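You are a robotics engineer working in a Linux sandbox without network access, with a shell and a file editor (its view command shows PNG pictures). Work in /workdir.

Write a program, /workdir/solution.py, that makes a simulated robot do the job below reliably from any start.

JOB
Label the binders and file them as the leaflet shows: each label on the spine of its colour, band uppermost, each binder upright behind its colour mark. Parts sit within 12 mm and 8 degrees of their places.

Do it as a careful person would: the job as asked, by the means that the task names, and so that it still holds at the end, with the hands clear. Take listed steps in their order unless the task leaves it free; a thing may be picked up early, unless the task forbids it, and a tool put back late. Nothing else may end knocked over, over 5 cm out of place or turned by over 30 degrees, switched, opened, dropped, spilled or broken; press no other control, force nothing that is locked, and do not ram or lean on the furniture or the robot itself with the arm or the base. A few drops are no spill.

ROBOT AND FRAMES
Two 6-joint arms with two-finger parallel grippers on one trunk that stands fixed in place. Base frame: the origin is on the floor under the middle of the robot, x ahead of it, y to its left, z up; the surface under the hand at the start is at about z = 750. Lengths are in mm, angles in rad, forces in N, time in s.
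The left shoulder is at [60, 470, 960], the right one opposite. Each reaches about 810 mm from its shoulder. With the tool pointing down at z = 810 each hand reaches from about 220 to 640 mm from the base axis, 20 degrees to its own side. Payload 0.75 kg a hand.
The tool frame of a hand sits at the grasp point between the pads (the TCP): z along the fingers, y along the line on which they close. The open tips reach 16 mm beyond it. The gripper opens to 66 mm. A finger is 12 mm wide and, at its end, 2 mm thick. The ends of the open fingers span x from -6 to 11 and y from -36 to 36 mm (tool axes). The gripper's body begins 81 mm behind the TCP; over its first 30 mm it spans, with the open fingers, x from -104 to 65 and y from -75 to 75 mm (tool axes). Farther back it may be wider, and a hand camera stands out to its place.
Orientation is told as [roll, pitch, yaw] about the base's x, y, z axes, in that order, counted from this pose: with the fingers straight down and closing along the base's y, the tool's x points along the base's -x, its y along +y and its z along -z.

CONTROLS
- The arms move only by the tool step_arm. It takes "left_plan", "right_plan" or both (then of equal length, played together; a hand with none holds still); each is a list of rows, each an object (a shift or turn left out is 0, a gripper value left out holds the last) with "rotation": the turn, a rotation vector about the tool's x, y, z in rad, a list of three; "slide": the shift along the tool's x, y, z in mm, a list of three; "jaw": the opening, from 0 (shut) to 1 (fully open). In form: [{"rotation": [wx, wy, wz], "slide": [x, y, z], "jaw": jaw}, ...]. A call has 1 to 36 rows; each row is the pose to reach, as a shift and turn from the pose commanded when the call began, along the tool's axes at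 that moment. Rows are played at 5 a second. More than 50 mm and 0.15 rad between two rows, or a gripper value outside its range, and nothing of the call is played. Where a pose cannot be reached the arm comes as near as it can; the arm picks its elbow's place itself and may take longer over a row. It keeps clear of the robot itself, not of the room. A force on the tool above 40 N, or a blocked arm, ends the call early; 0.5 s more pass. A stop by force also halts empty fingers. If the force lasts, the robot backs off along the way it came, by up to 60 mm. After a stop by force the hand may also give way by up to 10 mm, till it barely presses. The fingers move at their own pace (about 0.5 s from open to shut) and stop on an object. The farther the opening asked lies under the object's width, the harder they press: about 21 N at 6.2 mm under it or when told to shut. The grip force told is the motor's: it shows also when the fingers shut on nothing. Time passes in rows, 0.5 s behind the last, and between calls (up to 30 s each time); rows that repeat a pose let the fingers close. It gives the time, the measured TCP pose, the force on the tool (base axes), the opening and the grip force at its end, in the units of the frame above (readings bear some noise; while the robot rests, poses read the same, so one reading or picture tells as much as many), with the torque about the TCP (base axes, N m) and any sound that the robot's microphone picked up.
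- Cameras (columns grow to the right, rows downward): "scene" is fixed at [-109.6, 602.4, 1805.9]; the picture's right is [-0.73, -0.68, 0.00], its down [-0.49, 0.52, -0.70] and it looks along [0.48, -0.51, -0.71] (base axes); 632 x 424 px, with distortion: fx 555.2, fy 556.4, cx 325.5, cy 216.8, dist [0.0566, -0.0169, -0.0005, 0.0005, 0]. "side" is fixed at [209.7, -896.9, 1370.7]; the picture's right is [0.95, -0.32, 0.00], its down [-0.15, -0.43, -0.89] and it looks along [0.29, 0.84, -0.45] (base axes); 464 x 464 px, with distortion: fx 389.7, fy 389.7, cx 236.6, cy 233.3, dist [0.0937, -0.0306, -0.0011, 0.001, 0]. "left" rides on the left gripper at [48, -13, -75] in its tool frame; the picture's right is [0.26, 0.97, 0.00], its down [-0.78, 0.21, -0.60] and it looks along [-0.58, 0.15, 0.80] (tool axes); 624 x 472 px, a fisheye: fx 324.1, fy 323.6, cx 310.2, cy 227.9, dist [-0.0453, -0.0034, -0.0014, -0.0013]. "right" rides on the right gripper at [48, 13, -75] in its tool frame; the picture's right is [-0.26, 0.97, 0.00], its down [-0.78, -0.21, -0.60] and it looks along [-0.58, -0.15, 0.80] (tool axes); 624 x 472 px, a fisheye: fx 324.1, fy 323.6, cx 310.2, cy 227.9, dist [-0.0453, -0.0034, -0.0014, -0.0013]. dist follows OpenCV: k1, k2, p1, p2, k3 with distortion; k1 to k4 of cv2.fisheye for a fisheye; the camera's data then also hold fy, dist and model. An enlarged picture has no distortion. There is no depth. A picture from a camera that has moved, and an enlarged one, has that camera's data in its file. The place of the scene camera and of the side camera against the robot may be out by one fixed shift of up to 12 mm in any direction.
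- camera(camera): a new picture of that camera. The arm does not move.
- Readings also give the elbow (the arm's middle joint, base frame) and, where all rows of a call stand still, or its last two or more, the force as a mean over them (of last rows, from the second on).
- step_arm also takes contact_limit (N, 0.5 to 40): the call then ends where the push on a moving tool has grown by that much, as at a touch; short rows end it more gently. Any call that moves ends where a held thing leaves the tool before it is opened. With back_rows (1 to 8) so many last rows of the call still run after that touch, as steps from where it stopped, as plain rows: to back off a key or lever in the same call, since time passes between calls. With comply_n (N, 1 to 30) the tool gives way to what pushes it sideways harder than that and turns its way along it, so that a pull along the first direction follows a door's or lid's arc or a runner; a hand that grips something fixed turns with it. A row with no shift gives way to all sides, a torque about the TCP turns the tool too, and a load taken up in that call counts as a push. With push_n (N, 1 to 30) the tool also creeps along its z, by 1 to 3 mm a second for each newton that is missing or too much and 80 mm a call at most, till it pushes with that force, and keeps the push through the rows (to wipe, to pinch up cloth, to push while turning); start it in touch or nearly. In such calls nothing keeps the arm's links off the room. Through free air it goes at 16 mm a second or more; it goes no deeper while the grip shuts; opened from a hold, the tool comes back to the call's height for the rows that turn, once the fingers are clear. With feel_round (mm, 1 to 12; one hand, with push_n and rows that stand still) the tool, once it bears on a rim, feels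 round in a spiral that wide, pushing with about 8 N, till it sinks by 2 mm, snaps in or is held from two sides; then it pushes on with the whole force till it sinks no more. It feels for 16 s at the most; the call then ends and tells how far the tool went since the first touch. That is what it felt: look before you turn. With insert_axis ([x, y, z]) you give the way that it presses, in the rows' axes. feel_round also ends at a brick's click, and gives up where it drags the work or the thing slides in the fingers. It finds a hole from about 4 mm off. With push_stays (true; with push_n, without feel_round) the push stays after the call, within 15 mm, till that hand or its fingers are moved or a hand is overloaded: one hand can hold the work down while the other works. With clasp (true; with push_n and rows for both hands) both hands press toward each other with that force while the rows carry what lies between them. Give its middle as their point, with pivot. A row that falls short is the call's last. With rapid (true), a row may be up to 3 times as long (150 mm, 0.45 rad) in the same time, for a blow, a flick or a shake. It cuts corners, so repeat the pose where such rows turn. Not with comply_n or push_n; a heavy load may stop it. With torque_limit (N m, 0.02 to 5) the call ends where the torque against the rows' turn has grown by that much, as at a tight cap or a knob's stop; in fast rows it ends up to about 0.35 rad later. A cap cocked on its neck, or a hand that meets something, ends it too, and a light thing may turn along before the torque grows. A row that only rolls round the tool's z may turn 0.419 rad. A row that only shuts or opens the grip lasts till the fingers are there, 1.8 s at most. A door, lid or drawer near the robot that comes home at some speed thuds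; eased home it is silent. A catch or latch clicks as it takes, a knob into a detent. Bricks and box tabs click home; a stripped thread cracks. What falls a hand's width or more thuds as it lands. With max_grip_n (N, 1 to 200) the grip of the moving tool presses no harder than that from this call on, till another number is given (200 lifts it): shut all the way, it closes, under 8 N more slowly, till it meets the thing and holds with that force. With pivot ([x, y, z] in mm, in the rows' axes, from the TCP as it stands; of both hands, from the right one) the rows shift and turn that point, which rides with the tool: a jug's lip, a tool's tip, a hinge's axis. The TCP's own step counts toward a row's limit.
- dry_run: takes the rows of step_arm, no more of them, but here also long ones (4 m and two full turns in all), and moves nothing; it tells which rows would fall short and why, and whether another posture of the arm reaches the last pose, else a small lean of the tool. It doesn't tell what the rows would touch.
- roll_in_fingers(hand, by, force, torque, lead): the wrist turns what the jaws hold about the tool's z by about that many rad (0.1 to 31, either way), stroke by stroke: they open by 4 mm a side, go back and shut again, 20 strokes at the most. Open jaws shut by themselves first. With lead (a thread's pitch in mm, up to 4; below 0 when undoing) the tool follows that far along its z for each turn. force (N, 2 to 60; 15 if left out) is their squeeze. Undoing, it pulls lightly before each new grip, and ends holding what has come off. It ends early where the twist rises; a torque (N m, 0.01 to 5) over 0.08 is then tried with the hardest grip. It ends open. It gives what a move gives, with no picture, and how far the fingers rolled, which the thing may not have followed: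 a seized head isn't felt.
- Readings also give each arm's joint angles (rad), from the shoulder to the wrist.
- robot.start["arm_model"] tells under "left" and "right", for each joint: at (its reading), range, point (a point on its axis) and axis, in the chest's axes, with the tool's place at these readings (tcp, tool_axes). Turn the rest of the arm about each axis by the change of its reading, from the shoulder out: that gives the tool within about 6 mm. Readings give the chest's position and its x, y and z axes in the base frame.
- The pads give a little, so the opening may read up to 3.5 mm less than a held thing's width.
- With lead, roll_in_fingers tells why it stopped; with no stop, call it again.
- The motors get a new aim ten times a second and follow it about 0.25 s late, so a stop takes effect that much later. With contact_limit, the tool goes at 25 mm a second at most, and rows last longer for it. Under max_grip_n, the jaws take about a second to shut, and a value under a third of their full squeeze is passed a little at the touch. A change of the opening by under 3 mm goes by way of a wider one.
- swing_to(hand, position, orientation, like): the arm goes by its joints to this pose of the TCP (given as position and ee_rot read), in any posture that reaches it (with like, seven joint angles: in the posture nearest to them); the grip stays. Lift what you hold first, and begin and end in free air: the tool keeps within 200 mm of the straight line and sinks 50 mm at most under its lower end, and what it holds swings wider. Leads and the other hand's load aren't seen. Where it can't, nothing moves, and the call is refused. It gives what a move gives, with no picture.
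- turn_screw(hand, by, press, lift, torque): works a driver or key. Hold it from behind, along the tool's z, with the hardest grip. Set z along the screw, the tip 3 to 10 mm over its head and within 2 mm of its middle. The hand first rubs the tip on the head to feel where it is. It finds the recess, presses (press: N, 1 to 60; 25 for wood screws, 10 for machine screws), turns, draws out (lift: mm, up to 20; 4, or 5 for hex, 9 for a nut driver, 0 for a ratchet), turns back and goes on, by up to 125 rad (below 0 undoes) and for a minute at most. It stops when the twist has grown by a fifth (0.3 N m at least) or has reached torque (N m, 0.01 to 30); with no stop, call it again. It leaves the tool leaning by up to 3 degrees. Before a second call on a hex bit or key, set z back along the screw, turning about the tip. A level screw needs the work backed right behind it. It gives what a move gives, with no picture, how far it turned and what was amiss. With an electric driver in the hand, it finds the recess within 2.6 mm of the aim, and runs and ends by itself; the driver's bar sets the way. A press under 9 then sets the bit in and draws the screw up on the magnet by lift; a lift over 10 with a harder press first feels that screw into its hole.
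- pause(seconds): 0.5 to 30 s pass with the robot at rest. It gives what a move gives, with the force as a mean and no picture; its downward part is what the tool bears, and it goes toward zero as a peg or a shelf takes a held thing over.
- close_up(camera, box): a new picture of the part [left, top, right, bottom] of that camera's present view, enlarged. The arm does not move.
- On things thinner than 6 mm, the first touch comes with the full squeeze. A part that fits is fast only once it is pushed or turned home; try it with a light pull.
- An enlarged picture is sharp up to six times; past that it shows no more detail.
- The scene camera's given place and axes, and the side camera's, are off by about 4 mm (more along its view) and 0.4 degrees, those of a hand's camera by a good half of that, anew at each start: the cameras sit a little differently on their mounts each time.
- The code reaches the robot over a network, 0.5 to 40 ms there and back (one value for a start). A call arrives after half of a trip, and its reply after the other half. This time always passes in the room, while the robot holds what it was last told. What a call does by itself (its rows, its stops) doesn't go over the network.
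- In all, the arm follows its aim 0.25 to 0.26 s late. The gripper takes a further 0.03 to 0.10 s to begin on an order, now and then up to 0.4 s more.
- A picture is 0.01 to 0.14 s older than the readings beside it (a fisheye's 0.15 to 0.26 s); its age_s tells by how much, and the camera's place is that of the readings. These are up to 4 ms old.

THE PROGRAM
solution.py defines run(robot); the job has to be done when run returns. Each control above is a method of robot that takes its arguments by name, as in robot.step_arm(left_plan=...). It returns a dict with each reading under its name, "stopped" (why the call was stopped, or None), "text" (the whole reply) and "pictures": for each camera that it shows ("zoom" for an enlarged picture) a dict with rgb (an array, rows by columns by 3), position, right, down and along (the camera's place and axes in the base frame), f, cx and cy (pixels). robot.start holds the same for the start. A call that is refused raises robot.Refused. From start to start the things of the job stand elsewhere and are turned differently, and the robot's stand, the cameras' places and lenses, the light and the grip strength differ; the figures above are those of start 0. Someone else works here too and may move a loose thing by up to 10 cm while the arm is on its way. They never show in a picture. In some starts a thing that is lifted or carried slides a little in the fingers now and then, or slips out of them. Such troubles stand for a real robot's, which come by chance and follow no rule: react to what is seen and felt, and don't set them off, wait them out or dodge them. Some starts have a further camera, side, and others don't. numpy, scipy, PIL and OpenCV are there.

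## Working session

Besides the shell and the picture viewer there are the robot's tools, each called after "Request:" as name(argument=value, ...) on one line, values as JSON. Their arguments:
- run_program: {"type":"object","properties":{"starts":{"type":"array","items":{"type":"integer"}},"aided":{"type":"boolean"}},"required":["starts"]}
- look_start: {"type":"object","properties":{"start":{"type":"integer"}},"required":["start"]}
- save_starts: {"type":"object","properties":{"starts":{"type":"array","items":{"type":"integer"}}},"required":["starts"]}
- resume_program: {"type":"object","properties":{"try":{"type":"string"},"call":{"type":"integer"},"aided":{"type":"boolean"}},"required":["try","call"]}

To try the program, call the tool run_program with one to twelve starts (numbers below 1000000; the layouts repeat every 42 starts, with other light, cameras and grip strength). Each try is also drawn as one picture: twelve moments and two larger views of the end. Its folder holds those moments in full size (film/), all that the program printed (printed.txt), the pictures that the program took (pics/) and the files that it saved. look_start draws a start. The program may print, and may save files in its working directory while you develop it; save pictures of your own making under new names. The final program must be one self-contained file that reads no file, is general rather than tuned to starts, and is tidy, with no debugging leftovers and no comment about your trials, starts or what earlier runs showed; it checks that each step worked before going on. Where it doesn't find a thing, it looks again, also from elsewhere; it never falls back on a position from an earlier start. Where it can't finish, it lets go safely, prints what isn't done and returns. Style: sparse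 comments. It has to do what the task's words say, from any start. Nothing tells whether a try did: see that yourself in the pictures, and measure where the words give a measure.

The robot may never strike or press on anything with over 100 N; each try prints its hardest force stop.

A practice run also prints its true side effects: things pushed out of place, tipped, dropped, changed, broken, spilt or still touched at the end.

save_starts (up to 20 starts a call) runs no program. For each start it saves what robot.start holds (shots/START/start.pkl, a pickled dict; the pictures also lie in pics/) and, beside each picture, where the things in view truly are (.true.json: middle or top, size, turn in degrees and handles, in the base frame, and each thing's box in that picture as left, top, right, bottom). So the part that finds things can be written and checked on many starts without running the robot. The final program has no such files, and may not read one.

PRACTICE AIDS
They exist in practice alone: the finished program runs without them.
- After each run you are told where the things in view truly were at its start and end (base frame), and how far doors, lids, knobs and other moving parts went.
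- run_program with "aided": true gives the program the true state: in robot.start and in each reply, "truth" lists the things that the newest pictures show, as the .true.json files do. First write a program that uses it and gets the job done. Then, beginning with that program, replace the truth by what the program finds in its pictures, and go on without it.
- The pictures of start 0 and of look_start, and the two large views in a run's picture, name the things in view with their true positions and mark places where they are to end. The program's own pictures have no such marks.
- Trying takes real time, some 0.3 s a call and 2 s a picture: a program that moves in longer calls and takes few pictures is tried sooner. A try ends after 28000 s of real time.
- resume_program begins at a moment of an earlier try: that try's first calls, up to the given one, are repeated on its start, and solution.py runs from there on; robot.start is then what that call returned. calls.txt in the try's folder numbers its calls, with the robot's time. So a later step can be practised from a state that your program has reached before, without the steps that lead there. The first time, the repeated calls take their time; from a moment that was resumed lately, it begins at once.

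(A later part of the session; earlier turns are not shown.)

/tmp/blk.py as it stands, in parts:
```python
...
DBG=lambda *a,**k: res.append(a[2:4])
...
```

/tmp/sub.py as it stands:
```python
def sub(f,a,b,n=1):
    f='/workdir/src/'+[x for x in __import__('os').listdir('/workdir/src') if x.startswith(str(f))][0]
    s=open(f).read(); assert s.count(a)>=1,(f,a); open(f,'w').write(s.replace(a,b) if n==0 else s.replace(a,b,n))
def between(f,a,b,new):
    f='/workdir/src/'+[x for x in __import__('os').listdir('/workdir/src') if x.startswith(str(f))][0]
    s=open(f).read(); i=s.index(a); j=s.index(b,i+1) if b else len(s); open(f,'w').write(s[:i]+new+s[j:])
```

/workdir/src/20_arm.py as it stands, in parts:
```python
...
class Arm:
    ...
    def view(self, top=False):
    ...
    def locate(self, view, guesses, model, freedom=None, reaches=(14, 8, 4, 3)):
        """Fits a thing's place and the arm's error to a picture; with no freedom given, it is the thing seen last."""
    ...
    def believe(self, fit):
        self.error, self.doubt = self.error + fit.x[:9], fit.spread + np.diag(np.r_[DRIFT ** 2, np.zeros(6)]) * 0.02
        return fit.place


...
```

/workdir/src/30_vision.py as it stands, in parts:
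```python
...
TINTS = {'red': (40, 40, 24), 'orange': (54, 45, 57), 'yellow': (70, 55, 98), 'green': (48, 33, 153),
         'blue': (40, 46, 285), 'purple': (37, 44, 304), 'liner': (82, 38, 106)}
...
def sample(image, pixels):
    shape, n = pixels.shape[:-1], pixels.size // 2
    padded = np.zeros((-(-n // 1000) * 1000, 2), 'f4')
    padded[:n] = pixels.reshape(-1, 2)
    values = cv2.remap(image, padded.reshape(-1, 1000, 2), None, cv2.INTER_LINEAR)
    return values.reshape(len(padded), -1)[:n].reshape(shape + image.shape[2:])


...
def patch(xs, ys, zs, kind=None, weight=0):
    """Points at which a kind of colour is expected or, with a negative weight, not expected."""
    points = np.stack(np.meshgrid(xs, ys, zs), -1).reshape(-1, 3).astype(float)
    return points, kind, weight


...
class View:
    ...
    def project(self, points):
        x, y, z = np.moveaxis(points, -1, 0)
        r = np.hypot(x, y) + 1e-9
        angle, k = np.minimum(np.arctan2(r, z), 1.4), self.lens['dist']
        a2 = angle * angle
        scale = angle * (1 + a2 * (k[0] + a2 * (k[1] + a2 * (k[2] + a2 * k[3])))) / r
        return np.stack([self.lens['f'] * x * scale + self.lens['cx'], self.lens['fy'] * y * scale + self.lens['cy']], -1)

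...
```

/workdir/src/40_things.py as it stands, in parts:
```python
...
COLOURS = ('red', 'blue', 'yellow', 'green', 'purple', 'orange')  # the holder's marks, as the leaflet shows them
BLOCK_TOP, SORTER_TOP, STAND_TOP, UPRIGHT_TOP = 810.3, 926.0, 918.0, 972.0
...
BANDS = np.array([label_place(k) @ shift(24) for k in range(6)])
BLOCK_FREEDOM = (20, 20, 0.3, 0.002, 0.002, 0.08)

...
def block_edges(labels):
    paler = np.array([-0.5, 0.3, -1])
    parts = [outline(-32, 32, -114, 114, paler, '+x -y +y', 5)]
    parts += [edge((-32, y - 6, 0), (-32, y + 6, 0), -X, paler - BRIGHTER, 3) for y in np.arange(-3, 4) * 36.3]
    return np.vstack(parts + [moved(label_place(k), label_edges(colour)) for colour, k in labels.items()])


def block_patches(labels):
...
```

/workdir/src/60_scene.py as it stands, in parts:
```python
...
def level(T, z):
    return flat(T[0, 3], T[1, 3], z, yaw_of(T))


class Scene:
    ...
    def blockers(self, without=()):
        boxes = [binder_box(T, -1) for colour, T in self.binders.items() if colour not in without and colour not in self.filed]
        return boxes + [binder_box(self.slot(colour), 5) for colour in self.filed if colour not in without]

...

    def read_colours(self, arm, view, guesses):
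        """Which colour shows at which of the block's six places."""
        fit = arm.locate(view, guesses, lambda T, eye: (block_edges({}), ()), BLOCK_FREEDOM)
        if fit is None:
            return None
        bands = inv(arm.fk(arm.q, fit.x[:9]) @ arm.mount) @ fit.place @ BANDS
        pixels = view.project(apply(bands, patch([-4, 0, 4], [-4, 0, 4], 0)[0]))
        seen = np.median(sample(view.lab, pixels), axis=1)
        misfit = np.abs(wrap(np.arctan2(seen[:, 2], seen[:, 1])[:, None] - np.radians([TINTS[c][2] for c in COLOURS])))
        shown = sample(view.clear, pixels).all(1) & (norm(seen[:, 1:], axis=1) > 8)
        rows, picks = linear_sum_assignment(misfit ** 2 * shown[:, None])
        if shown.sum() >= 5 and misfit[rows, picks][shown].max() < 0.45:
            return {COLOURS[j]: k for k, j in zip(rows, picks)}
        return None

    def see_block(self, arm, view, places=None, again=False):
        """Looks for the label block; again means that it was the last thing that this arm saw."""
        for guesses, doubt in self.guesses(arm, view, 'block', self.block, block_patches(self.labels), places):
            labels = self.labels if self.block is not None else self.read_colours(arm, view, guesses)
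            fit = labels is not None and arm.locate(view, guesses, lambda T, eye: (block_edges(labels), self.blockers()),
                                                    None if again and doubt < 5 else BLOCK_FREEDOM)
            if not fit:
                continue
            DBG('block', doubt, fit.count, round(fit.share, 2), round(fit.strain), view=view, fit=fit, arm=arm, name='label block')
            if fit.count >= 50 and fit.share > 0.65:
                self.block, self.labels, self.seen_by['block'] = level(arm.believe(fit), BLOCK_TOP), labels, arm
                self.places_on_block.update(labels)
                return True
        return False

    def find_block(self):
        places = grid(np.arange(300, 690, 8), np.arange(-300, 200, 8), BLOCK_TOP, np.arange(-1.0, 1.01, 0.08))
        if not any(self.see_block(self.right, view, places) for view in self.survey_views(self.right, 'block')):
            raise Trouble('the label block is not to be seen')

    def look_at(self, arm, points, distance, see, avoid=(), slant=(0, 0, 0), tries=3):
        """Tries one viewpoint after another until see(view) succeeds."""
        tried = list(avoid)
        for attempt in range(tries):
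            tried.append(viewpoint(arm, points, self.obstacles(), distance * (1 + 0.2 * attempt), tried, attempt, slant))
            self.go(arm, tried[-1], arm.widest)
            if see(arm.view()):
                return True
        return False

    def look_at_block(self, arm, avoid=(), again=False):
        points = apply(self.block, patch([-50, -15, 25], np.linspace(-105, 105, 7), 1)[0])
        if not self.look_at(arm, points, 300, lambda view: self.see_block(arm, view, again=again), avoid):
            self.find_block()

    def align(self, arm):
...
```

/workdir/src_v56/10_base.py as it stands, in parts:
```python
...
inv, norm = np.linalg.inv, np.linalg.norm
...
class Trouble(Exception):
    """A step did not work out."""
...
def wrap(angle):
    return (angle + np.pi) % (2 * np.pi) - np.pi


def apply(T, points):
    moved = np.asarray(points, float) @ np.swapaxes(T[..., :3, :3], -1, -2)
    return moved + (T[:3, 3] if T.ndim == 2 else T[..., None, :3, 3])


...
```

View /workdir/v/a.png

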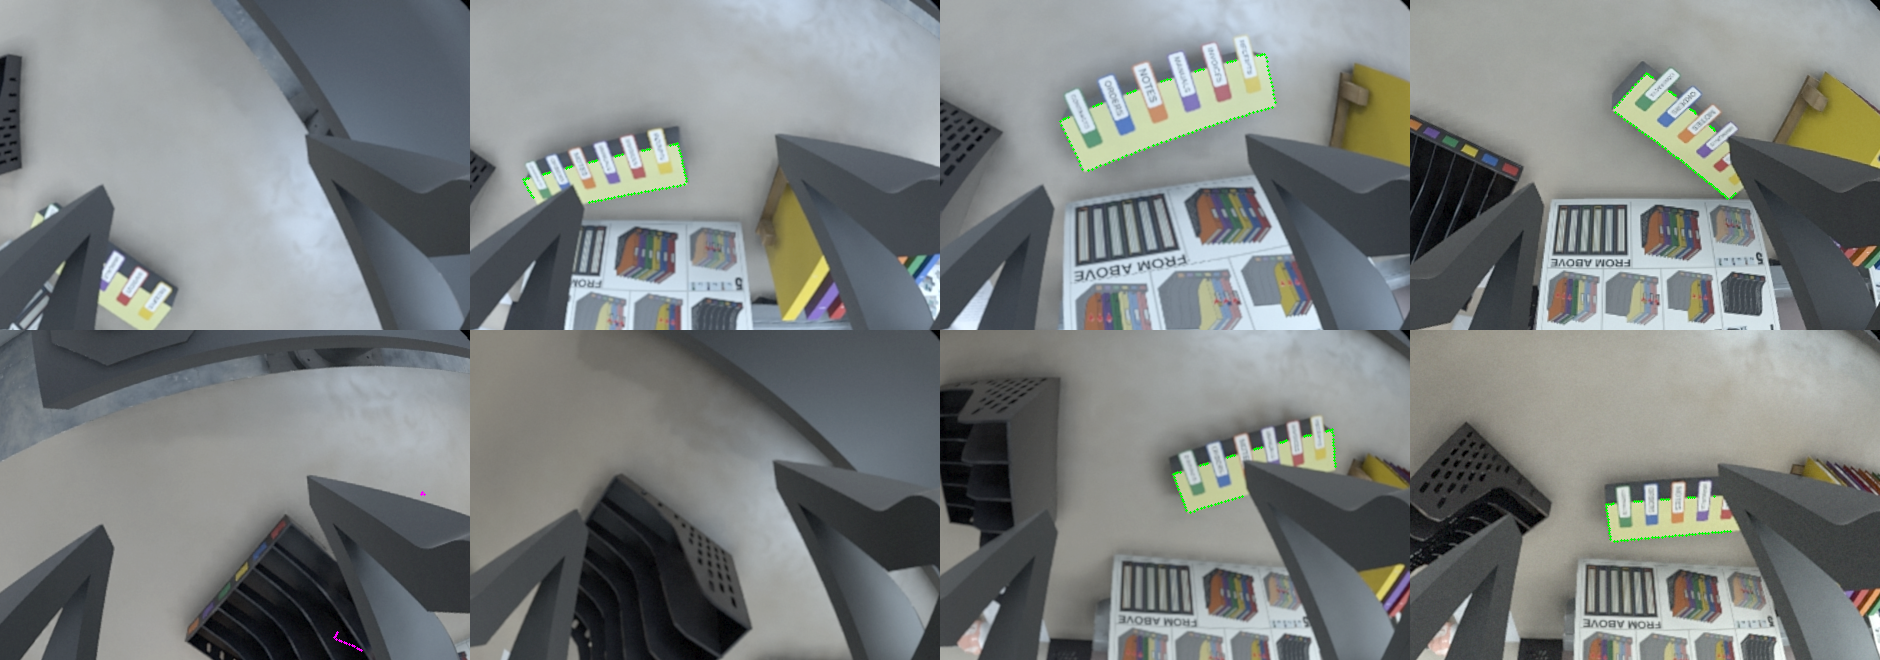

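```bash
cd /workdir; python3 - <<'E'
exec(open('/tmp/sub.py').read())
between(60,"    def read_colours","    def find_block",'''    def see_block(self, arm, view, places=None, again=False):
        """Looks for the label block; again means that it was the last thing that this arm saw."""
        for guesses, doubt in self.guesses(arm, view, 'block', self.block, block_patches(self.labels), places):
            fit = arm.locate(view, guesses, lambda T, eye: (block_edges(self.labels), self.blockers()),
                             None if again and doubt < 5 else (20, 20, 0.3, 0.002, 0.002, 0.08))
            if fit is not None: DBG('block', doubt, fit.count, round(fit.share, 2), round(fit.strain), view=view, fit=fit, arm=arm, name='label block')
            if fit is not None and fit.count >= 50 and fit.share > (0.65 if self.labels else 0.8):
                self.block, self.seen_by['block'] = level(arm.believe(fit), BLOCK_TOP), arm
                return True
        return False

''')
sub(60,"    def look_at(self",'''    def read_colours(self, view):
        """Notes which colour shows at which of the block's six places."""
        if not self.see_block(self.right, view):
            return False
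        pixels = view.project(apply(inv(self.right.camera) @ self.block @ BANDS, patch([-4, 0, 4], [-4, 0, 4], 0)[0]))
        seen = np.median(sample(view.lab, pixels), axis=1)
        misfit = np.abs(wrap(np.arctan2(seen[:, 2], seen[:, 1])[:, None] - np.radians([TINTS[c][2] for c in COLOURS])))
        shown = sample(view.clear, pixels).all(1) & (norm(seen[:, 1:], axis=1) > 8)
        rows, picks = linear_sum_assignment(misfit ** 2 * shown[:, None])
        if shown.sum() < 5 or misfit[rows, picks][shown].max() > 0.45:
            return False
        self.labels = {COLOURS[j]: k for k, j in zip(rows, picks)}
        self.places_on_block = dict(self.labels)
        return True

    def find_labels(self):
        self.find_block()
        if not self.look_at(self.right, apply(self.block, BLOCK_POINTS), 280, self.read_colours):
            raise Trouble('the labels are not to be seen')

    def look_at(self''')
sub(60,"""        points = apply(self.block, patch([-50, -15, 25], np.linspace(-105, 105, 7), 1)[0])
        if not self.look_at(arm, points, 300,""","""        if not self.look_at(arm, apply(self.block, BLOCK_POINTS), 300,""")
sub(40,"BLOCK_FREEDOM = (20, 20, 0.3, 0.002, 0.002, 0.08)","BLOCK_POINTS = patch([-50, -15, 25], np.linspace(-105, 105, 7), 1)[0]")
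sub(80,"        self.find_block()\n        self.align","        self.find_labels()\n        self.align")
E
python3 /tmp/blk.py | cut -c1-150 | head -26; grep -A3 -B3 'held back' runs/059_start73/dbg.txt | cut -c1-140;  grep -h '^filing' runs/05[5689]*/dbg.txt | awk '{printf "%.2f ",$2}' | tr ' ' '\n' | sort -n | head -30 | tr '\n' ' '
```

```text
054_start50 (12, 1, '', (91, 1.0))
054_start51 (12, 1, '', (95, 1.0)) (15, 1, '', (95, 1.0))
054_start53 (12, 1, '', (97, 1.0))
054_start54 (12, 1, '', (56, 0.92)) (15, 1, '', (97, 1.0))
054_start70 (11, 0, '', (0, 0.0)) (15, 1, '', (70, 1.0)) (18, 1, '', (68, 1.0)) (21, 1, '', (79, 1.0))
055_start54 (12, 1, '', (58, 0.94)) (15, 1, '', (97, 1.0))
055_start56 (12, 1, '', (87, 1.0)) (15, 1, '', (77, 1.0))
055_start57 (12, 1, '', (85, 1.0)) (15, 1, '', (97, 1.0))
055_start65 (12, 0, '', (44, 1.0)) (15, 1, '', (97, 1.0))
055_start80 (12, 1, '', (83, 0.86)) (15, 1, '', (81, 0.9))
056_start54 (12, 1, '', (61, 0.98)) (15, 1, '', (97, 1.0))
056_start59 (11, 0, '', (0, 0.0)) (15, 1, '', (97, 1.0)) (18, 1, '', (65, 1.0)) (21, 1, '', (96, 1.0))
056_start60 (12, 0, '', (33, 0.34)) (15, 1, '', (76, 1.0))
056_start61 (12, 1, '', (56, 1.0)) (15, 1, '', (97, 1.0))
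056_start63 (12, 1, '', (60, 1.0)) (15, 1, '', (97, 1.0))
058_start64 (12, 1, '', (65, 0.97)) (15, 1, '', (97, 1.0))
058_start66 (12, 1, '', (97, 1.0)) (15, 1, '', (92, 1.0))
058_start68 (11, 0, '', (2, 0.12)) (15, 1, '', (97, 1.0)) (18, 1, '', (84, 0.99)) (21, 1, '', (89, 1.0))
058_start69 (11, 0, '', (0, 0.0)) (15, 1, '', (97, 1.0)) (18, 1, '', (97, 1.0)) (21, 0, '', (0, 0.0)) (24, 1, '', (78, 1.0))
058_start71 (12, 1, '', (80, 1.0)) (15, 0, '', (0, 0.0)) (18, 1, '', (97, 1.0))
059_start72 (12, 1, '', (79, 1.0)) (15, 1, '', (97, 1.0))
059_start73 (12, 1, '', (97, 1.0))
059_start74 (12, 1, '', (97, 1.0))
059_start75 (12, 1, '', (97, 1.0)) (15, 1, '', (76, 1.0))
059_start76 (12, 1, '', (64, 0.94)) (15, 1, '', (97, 1.0)) (18, 1, '', (67, 0.94)) (30, 1, '', (64, 0.94)) (33, 1, '', (97, 1.0)) (36, 1, '', (67, 0.9
binders 0 [0.25, 0.16, 0.34, 0.69]; binders 1 [0.29, 0.25, 0.36, 0.67]; binders 2 [0.23, 0.12, 0.32, 0.7]; binders 3 [0.22, 0.1, 0.31, 0.63]; binders 
  home 2.9 1.8 
   true ('orange binder', [585.0, -508.0, 959.0], -2.0, 3) ('binder holder', [496.0, -403.0, 845.0], -2.0, 0) 
entering r 214.8 [ 588.  -437.6 1022.8] e [0.3 0.2 1.8] 0.1 F [ 4.6  1.  -3.7] o 21.5 22.3   
held back r 216.6 [ 586.7 -435.6 1004.4] e [-1.   2.2 14.4] 1.3 F [11.7  4.5 11.1] o 21.8 21.4   
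!!!!! something is in the way of the right hand enter>creep call 161 
   at l 95.2 [ 331.9  428.7 1170.8]  F [ 4.3 -1.7  4. ] o 43.5 0.1   
   at r 219.4 [ 582.3 -537.9 1068.2]  F [-14.6  -0.1  -7.5] o 21.5 21.8   
0.31 0.34 0.46 0.50 0.58 0.60 0.61 0.61 0.61 0.61 0.61 0.61 0.64 0.66 0.67 0.67 0.68 0.69 0.70 0.72 0.72 0.72 0.72 0.72 0.73 0.73 0.73 0.73 0.75 0.76 
```

```bash
cd /workdir; ls; wc -l src/*; cat mk.sh; cat strip.py
```

```text
dev.py
exp1.py
exp2.py
exp_drop.py
exp_res.py
fit_err.py
fit_finger.py
fit_servo.py
last.sh
lg.sh
mk.sh
montage.py
pics
plan_dev.py
res.sh
runs
shots
sim_plan.py
solution.py
src
src_v25
src_v26
src_v30
src_v40
src_v42
src_v50
src_v53
src_v55
src_v56
start0
strip.py
survey.py
t_kin.py
t_plan.py
t_vis.py
v
   163 src/10_base.py
   263 src/20_arm.py
   213 src/30_vision.py
   240 src/40_things.py
    70 src/45_search.py
   309 src/50_plan.py
   480 src/60_scene.py
   254 src/70_job.py
   505 src/80_steps.py
    55 src/90_dbg.py
   121 src/kin0.py
    73 src/vis0.py
  2746 total
cd /workdir; cat src/[1-8][05]_*.py src/90_dbg.py ${1:-exp1.py} > solution.py; python3 -c "import solution" && wc -l solution.py
"""Builds the tidy file from src."""
import ast, glob, re, sys
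text=''.join(open(f).read() for f in sorted(glob.glob('/workdir/src/[1-8][05]_*.py')))
text=text.replace('note(self, trouble)',"print(f'Setback: {trouble}')")
DEBUG={'DBG','show','tell'}
def debug(n):
    if isinstance(n,ast.Expr) and isinstance(n.value,ast.Call) and getattr(n.value.func,'id','') in DEBUG: return True
    return isinstance(n,(ast.If,ast.For)) and all(map(debug,n.body+n.orelse))
lines=text.split('\n'); cuts=[]
def walk(n):
    for field in ('body','orelse','finalbody','handlers'):
        block=getattr(n,field,None)
        if not isinstance(block,list): continue
        if field=='orelse' and block and all(map(debug,block)):
            assert lines[block[0].lineno-2].strip()=='else:'; cuts.append((block[0].lineno-1,0,block[0].lineno-1,999))
        for c in block:
            cuts.append((c.lineno,c.col_offset,c.end_lineno,c.end_col_offset)) if debug(c) else walk(c)
walk(ast.parse(text))
for a,i,b,j in sorted(cuts,reverse=True):
    rest=(lines[a-1][:i].rstrip('; ')+lines[b-1][j:]).rstrip()
    lines[a-1:b]=[rest] if rest.strip() else []
text='\n'.join(l.rstrip() for l in lines)
text=re.sub(r'\n{4,}','\n\n\n',text).rstrip()+'\n'
tree=ast.parse(text); assert not re.search(r'\b(DBG|show|tell|note)\(',text)
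open(sys.argv[1] if len(sys.argv)>1 else '/workdir/solution.py','w').write(text)
# unused names
import collections
use=collections.Counter([n.id for n in ast.walk(tree) if isinstance(n,ast.Name) and isinstance(n.ctx,ast.Load)]+[n.attr for n in ast.walk(tree) if isinstance(n,ast.Attribute) and isinstance(n.ctx,ast.Load)])
for n in ast.walk(tree):
    names=[n.name] if isinstance(n,(ast.FunctionDef,ast.ClassDef)) else [n.id] if isinstance(n,ast.Name) and isinstance(n.ctx,ast.Store) else [n.attr] if isinstance(n,ast.Attribute) and isinstance(n.ctx,ast.Store) else [n.asname or n.name] if isinstance(n,ast.alias) else []
    for m in names:
        if not use[m] and m not in('_','run','__init__'): print('unused',m,n.lineno)
    if isinstance(n,ast.FunctionDef):
        loads={x.id for x in ast.walk(n) if isinstance(x,ast.Name) and isinstance(x.ctx,ast.Load)}
        for m in {x.id for x in ast.walk(n) if isinstance(x,ast.Name) and isinstance(x.ctx,ast.Store)}|{a.arg for a in n.args.args}:
            if m not in loads and m not in('_','self'): print('unused local',n.name,m)
import builtins
bound={n.id for n in ast.walk(tree) if isinstance(n,ast.Name) and isinstance(n.ctx,ast.Store)}|{n.name for n in ast.walk(tree) if isinstance(n,(ast.FunctionDef,ast.ClassDef,ast.ExceptHandler))}|{n.arg for n in ast.walk(tree) if isinstance(n,ast.arg)}|{n.asname or n.name for n in ast.walk(tree) if isinstance(n,ast.alias)}|set(dir(builtins))
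print('undefined',{n.id for n in ast.walk(tree) if isinstance(n,ast.Name)}-bound)
print(len(text.split('\n')),'lines; over 130:',sum(len(l)>130 for l in text.split('\n')),'; semicolons',[k+1 for k,l in enumerate(text.split('\n')) if ';' in l and '"""' not in l and "'" not in l and '#' not in l])
```

```bash
cd /workdir; cat src/70_job*; 
```

```text
# ------------------------------------------------------------------ choices
# Of hand, grip and place; each gives (room, cost, ...).

class Planner(Scene):

    def exits(self, binder, rim=SPINE):
        """Ways to lift a binder clear of what it stands in."""
        if self.over_holder(binder):
            back, spans = -self.holder[:3, 1], ((98, 92), (84, 142), (14, 209))
        elif self.over_sorter(binder, 60) or in_sorter(binder):
            back, spans = -(binder if in_sorter(binder) else self.sorter)[:3, 0], ((40, 190), (110, 190), (180, 190))
        else:
            return [np.array([lifted(binder, 45)]) if squarely(binder) else righted(binder, rim)]
        return [np.array([lifted(binder, 58), shift(*back * far + up * Z) @ binder]) for far, up in spans]

    def spine_choice(self, colour, station):
        boxes, binder = self.obstacles((colour,)), self.binders[colour]
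        options = []
        for k, way in enumerate(self.exits(binder)):
            for lean in (0.15, 0.3, 0.45, 0.6):
                for arm in (self.left, self.right)[:1 + (binder[1, 3] < 0)]:
                    room = min(comfort(arm, poses @ spine_grip(lean), boxes, 36, fingers=False)
                               for poses in ([binder, *way], [station, lifted(station, 70)]))
                    options.append((room, 0.2 * abs(lean - 0.3) + 0.02 * k, arm, spine_grip(lean), way))
        return best_of(options)

    def label_choice(self, colour, station):
        boxes, options = self.obstacles((colour,)), []
        for arm, (cost, G) in product(self.arms.values(), LOOSE_GRIPS if colour in self.loose else LABEL_GRIPS):
            source, target = self.label_source(colour) @ G, station @ shift(LABEL_ON_SPINE) @ G
            room = min(comfort(arm, [source, lifted(source, 45)], boxes + [binder_box(station)], fingers=False),
                       comfort(arm, [target, lifted(target, 50)], boxes))
            options.append((room, cost + 0.02 * (arm is self.left), arm, G))
        return best_of(options)

    def press_choice(self, colour, station):
        place, boxes = station @ shift(LABEL_ON_SPINE), self.obstacles((colour,))
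        return best_of((comfort(self.right, [place @ G, lifted(place @ G, 60)], boxes), 0.1 * apart(self.right.pose, place @ G)[1], G)
                       for G in (grasp((0, 0, 0), 0, flip) @ TIP for flip in (False, True)))

    def tipping_choice(self, colour, binder, rim=TOP):
        boxes, way = self.obstacles((colour,)), tipped(binder, rim)
        room = min(binder_room(T, boxes) for T in (binder, way[-2]))
        return best_of((min(room, comfort(self.right, [backed(binder @ G, 60), binder @ G, *way @ G], boxes, 40)),
                        0.2 * abs((binder @ G)[2, 2] + 0.57) + 0.05 * ((binder @ G)[2, 0] < 0), G)
                       for G in TIPPING_GRIPS[rim, tipping_sense(binder, rim)])

    def station_room(self, colour, station, *more):
        """How well the work that is left can be done on a binder that stands spine up here."""
        room = 1
        for choice in (self.tipping_choice, *more, *[self.press_choice] * (colour not in self.stuck),
                       *[self.label_choice] * (colour in self.labels or colour in self.loose)):
            if room > 0:
                room = min(room, choice(colour, station)[0])
        return room

    def station_choice(self, colour):
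        places = grid([250, 280, 320], np.arange(-140, 21, 40), STAND_TOP, np.radians([-95, -78, -60]))
        return first_good((self.station_room(colour, flat(*place), self.spine_choice), cost, flat(*place))
                          for cost, place in by_cost(np.hypot(places[:, 0] - 255, places[:, 1] + 60) / 1000, places))

    def badly_placed(self, colour):
        room = self.station_room(colour, self.binders[colour])
        return room < 0.1 and self.station_choice(colour)[0] > room + 0.4

    def filing_choice(self, colour, holder):
        boxes = self.obstacles((colour, 'holder', *self.filed))
        filled = [box(holder, (-112, -90, 0), (112, 90, 213))]
        hemmed_in = self.filed & set(COLOURS[COLOURS.index(colour)::self.near_side][1:])
        entries = LONG_ENTRIES if hemmed_in else ENTRIES
        ways = [np.array(entry_poses(holder, colour, entry)) for entry in entries]
        clear = []
        for way in ways:
            front = apply(way[:-4], BINDER_BALLS[:, :3]).reshape(-1, 3)
            front = front[apply(inv(holder), front)[:, 1] < -100]
            clear.append(gaps(front, 12, boxes[1:]).min() / 25 if len(front) else 1)
        pairs = [(k, G) for k in range(len(entries)) for G in FILING_GRIPS]
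        ahead = apply(inv(np.array([ways[k][0] @ G for k, G in pairs]) @ self.right.mount), [apply(holder, (0, 0, 100))])[:, 0]
        costs = 0.25 * np.maximum(np.arccos(ahead[:, 2] / norm(ahead, axis=1)) - 0.5, 0)
        costs += [0.04 * k + abs(G[2, 3] + 84) / 500 + 0.15 * abs(G[2, 2]) for k, G in pairs]
        return first_good((min(clear[k], comfort(self.right, [*ways[k] @ G, backed(ways[k][-1] @ G, 45)], boxes + filled, fingers=False)),
                           cost, G, entries[k]) for cost, (k, G) in by_cost(costs, pairs))

    def drag_choice(self, target):
        """How to hold the holder's near wall, to draw it over the table to the target."""
        boxes = self.obstacles(('holder', *self.filed))
        own = holder_boxes(np.eye(4)) + [binder_box(slot_place(colour)) for colour in self.filed]
        feet = np.array([(x, y, 30) for x in (-112, 0, 112) for y in (-92, 0, 92)])
        way = np.array([self.holder] + line_of_poses(self.holder, target, 40, 0.2))
        free = gaps(apply(way, feet), 0, DESK_ENDS + boxes[len(ROOM):])
        clear = 1 if (free >= np.minimum(np.minimum(free[0], free[-1] if self.home is not None else 15), 15) - 2).all() else -1
        return best_of((min(clear, (gaps(apply(G, HAND_BALLS[:, :3]), HAND_BALLS[:, 3], own).min() + 8) / 25,
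                            comfort(self.right, np.concatenate([backed(way[:1] @ G, 55), way @ G, backed(way[-1:] @ G, 55)]), boxes, 24)),
                        0.1 * abs(G[2, 2] + 0.7), G) for G in WALL_GRIPS[self.near_side])

    def pull_choice(self, colours):
        """Where to draw the holder so that the right hand reaches the slots of these colours."""
        def option(cost, far, turn):
            target = self.holder @ shift(*rot(2, turn)[:, 0] * far * self.near_side)
            room = self.drag_choice(target)[0]
            for colour in colours:
                if room > 0:
                    room = min(room, self.filing_choice(colour, target)[0])
            return room, cost, target

        pulls = list(product(range(30, 220, 15), np.radians([0, 15, -15, 30, -30, 50, -50])))
        costs = [far / 400 + 0.12 * abs(turn) for far, turn in pulls]
        return first_good(option(cost, *pull) for cost, pull in by_cost(costs, pulls))

    def top_room(self, colour, place, G):
        return comfort(self.right, [lifted(place @ G, 40), place @ G, backed(place @ G, 60)], self.obstacles((colour,)), 40)

    def upright_choice(self, colour, first):
        """Where to set the binder down upright from the first grip, to take it up with the one for filing."""
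        second, entry = self.filing_choice(colour, self.holder)[2:]
        before_slot = self.right.ik(entry_poses(self.holder, colour, entry)[0] @ second)
        places = np.array([flat(*place) @ UPRIGHT for place in
                           grid([260, 310, 370], np.arange(-320, -39, 56), UPRIGHT_TOP, np.radians(np.arange(-180, 180, 20)))])
        travel = 1.5 * np.abs(self.right.ik(places @ second) - before_slot).max(1)
        travel += np.abs(self.right.ik(places @ first) - self.right.ik(self.binders[colour] @ first)).max(1)
        boxes = self.obstacles((colour,))
        return first_good((min(binder_room(T, boxes), self.top_room(colour, T, first), self.top_room(colour, T, second)), cost, T)
                          for cost, T in by_cost(travel / 12, places))

    def free_places(self, arm):
        """Where the held binder can be stood on the table, nearest first."""
        held, boxes = arm.pose @ arm.load, self.obstacles()
        rim = upper_rim(held)
        places = around(level(held @ RIMS[rim], TABLE + DEPTHS[rim]), 280, 35, 1.2, 0.4)
        places = np.array([flat(*place) for place in places]) @ inv(RIMS[rim])
        for _, T in by_cost(np.abs(arm.ik(places @ inv(arm.load)) - arm.q).sum(1), places):
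            if binder_room(T, boxes) > 1 and comfort(arm, [lifted(T, 35) @ inv(arm.load), backed(T @ inv(arm.load), 60)], boxes) > 0.4:
                yield T

    def good_places(self, colour, rim):
        """Where a binder can stand with this rim up for its next step."""
        boxes, G = self.obstacles((colour,)), self.filing_choice(colour, self.holder)[2]

        def room(T):
            if rim == SPINE:
                return self.station_room(colour, T)
            if rim == TOP and colour in self.stuck:
                return self.top_room(colour, T, G)
            return self.tipping_choice(colour, T, TOP if rim == FORE else SPINE)[0]

        places = grid([255, 290, 330, 375], np.arange(-300, 40, 40), TABLE + DEPTHS[rim], np.radians(np.arange(-180, 180, 20)))
        places = np.array([flat(*place) for place in places]) @ inv(RIMS[rim])
        rooms = np.array([room(T) if binder_room(T, boxes) > 0.8 else -1 for T in places])
        return places[rooms > np.clip(0.6 * rooms.max(), 0.1, 0.4)]

    def restand_choice(self, colour):
        """Hand, grip, way up and new place for a binder that cannot be worked on as it is."""
        binder, boxes, snug = self.binders[colour], self.obstacles((colour,)), self.over_holder(self.binders[colour])
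        steps_left, opening = (1, 0, 1, 2) if colour in self.stuck else (0, 1, 2, 1), 32 if snug else 38
        holds, costs, places = [], [], {}
        for rim in range(4):
            rise = (binder @ RIMS[rim])[2, 2]
            if rise > 0.3:
                grips, ways = LIFTING_GRIPS[rim], [way for way in self.exits(binder, rim) if binder_room(way[-1], boxes) > -0.3]
            elif rise > -0.3 and standing(binder) and binder_room(tipped(binder, rim)[-2], boxes) > 0.2:
                grips, ways = TIPPING_GRIPS[rim, tipping_sense(binder, rim)], [tipped(binder, rim)]
            else:
                continue
            for G, way, arm in product(grips, ways, self.arms.values()):
                holds.append((arm, rim, G, way))
                costs.append(0.6 * steps_left[rim] + norm((way[-1] @ G - way[-1] @ MIDDLE)[:2, 3]) / 250 + 0.05 * (way[-1] @ G)[2, 2])

        def option(cost, arm, rim, G, way):
            room = comfort(arm, [backed(binder @ G, 60), binder @ G, *way @ G], boxes, fingers=False)
            if room > 0:
                room = min(room, (finger_gap(binder @ G, opening, boxes) + (12 if snug else 3)) / 12)
            if room > 0 and rim not in places:
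                places[rim] = self.good_places(colour, rim)
            if room <= 0 or not len(places[rim]):
                return -9, cost
            q = arm.ik(places[rim] @ G)
            travel = np.abs(q - arm.ik(way[-1] @ G)).max(1) / 12 + 9 * (slack(q) < 0.05)
            at_place, _, place = first_good((comfort(arm, [lifted(T @ G, 35), T @ G, backed(T @ G, 60)], boxes, 44), far, T)
                                            for far, T in islice(by_cost(travel, places[rim]), 12))
            return min(room, at_place) if at_place > 0 else -9, cost, arm, G, opening, way, place

        return first_good(option(cost, *hold) for cost, hold in by_cost(costs, holds))

    def clasp_choice(self, colour, binder, arm):
        """How this hand presses on its end of a flat binder."""
        boxes = self.obstacles((colour,))
        end = np.sign(binder[1, 0] * SHOULDER[arm.side][1])
        ways = [(end, lean, spin) for lean in (0.65, 0.5, 0.85) for spin in np.radians([70, 110, -70, -110, 50, 130, -50, -130])]

        def room(way):
            T = clasping(binder, *way, 14)
            reach = comfort(arm, [lifted(T, 50), T, hoisted(binder, T, 165)], boxes, 66, fingers=False)
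            return reach if reach <= 0 else min(reach, finger_gap(T, 66, boxes[1:]) / 15)

        return first_good((room(way), k / 150, way) for k, way in enumerate(ways))

    def raising_room(self, colour, binder):
        room = min(abs(binder[1, 0]) * 4 - 2, binder_room(binder, self.obstacles((colour,))) + 0.3)
        for arm in self.arms.values():
            if room > 0:
                room = min(room, self.clasp_choice(colour, binder, arm)[0])
        return room

    def raising_distances(self, colour, walls):
        """For each pose of the grid of lying poses, how long the way is to one from which the binder can be raised."""
        face = pose(rot(0, np.copysign(np.pi / 2, self.binders[colour][2, 1]))) @ inv(MIDDLE)
        x, y, yaw = np.moveaxis(np.indices(LYING_COUNTS), 0, -1).reshape(-1, 3).T * LYING_STEPS[:, None] + LYING_FIRST[:, None]
        T = np.tile(np.eye(4), (len(x), 1, 1))
        T[:, :3, :3], T[:, 0, 3], T[:, 1, 3], T[:, 2, 3] = rot(2, yaw), x, y, TABLE + 11
        T = T @ face
        free, rooms = gaps(apply(T, BINDER_OUTLINE), 0, walls).min(1), np.zeros(len(T))
        for k in np.nonzero((free > 3) & (np.abs(np.sin(yaw)) > 0.8) & (np.abs(x - 340) < 72) & (np.abs(y + 70) < 260))[0]:
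            rooms[k] = self.raising_room(colour, T[k])
        left = np.where(rooms > np.clip(0.6 * rooms.max(), 0.1, 0.45), 0, 1e4).reshape(LYING_COUNTS)
        toll = 1 + np.maximum(3 - free, 0).reshape(LYING_COUNTS) / 4
        toll[[0, -1]] = toll[:, [0, -1]] = 60
        for _, axis, sense in product(range(50), range(3), (1, -1)):
            left = np.minimum(left, np.roll(left, sense, axis) + toll * LYING_STEPS[axis] * (1, 1, 220)[axis])
        return left

    def stroke_choice(self, colour):
        """A stroke of the shut fingers that brings a fallen binder nearer to a place where it can be raised."""
        binder, boxes = self.binders[colour], self.obstacles((colour,))
        # A flat binder slides under the labels' ends, and some way under the robot's platform.
        walls = [(shift(-75 * squarely(binder)) @ boxes[1][0], boxes[1][1])] + [(T, half) for T, half in boxes[2:] if half[2] > 5]
        walls = [(T, half + 500 * np.abs(T[2, :3]).round()) for T, half in walls]
        spots, moves, presses = random_strokes(binder, 5000)
        steep = abs(binder[2, 1]) < 0.94
        ways = shoved(binder, spots, moves, np.where(presses | steep, 500, 100))
        ends = ways[:, -1] @ MIDDLE
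        cells = (np.c_[ends[:, :2, 3], np.arctan2(ends[:, 1, 0], ends[:, 0, 0])] - LYING_FIRST) / LYING_STEPS
        left = map_coordinates(self.raising_distances(colour, walls), cells.T, order=1, mode='grid-wrap')
        before, free = (gaps(apply(T, BINDER_OUTLINE), 0, walls) for T in (binder, ways))
        costs = (left + 0.05 * norm(moves, axis=1)) / 150 + 60 * (free < np.minimum(before, 3) - 3).any((1, 2))
        if steep:
            # Fingertips slide off a steep cover; pushed along, a leaning binder slips down.
            costs += 3 * presses + (norm(moves, axis=1) < 70)

        def option(cost, k):
            start = spots[k] - 20 * moves[k] / norm(moves[k]) * (not presses[k])
            start[2] = spots[k, 2] if presses[k] else TABLE + 9
            end = np.r_[(spots + moves)[k, :2], start[2]]
            options = []
            for arm, turn, lean in product(self.arms.values(), (0, 0.8, -0.8), (0, 0.3)):
                away = start - SHOULDER[arm.side]
                tool = flat(0, 0, 0, np.arctan2(away[1], away[0]) + turn) @ grasp((0, 0, 0), lean) @ TIP
                path = np.array([shift(*point) @ tool for point in (start + 70 * Z, start, end, end + 50 * Z)])
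                options.append((2 * comfort(arm, path, boxes[1:], 0), cost + 0.03 * abs(turn) + 0.1 * lean,
                                arm, path, presses[k], ways[k, -1]))
            return best_of(options)

        return first_good(option(cost, k) for cost, k in islice(by_cost(costs, range(len(costs))), 400) if cost < 60)
```

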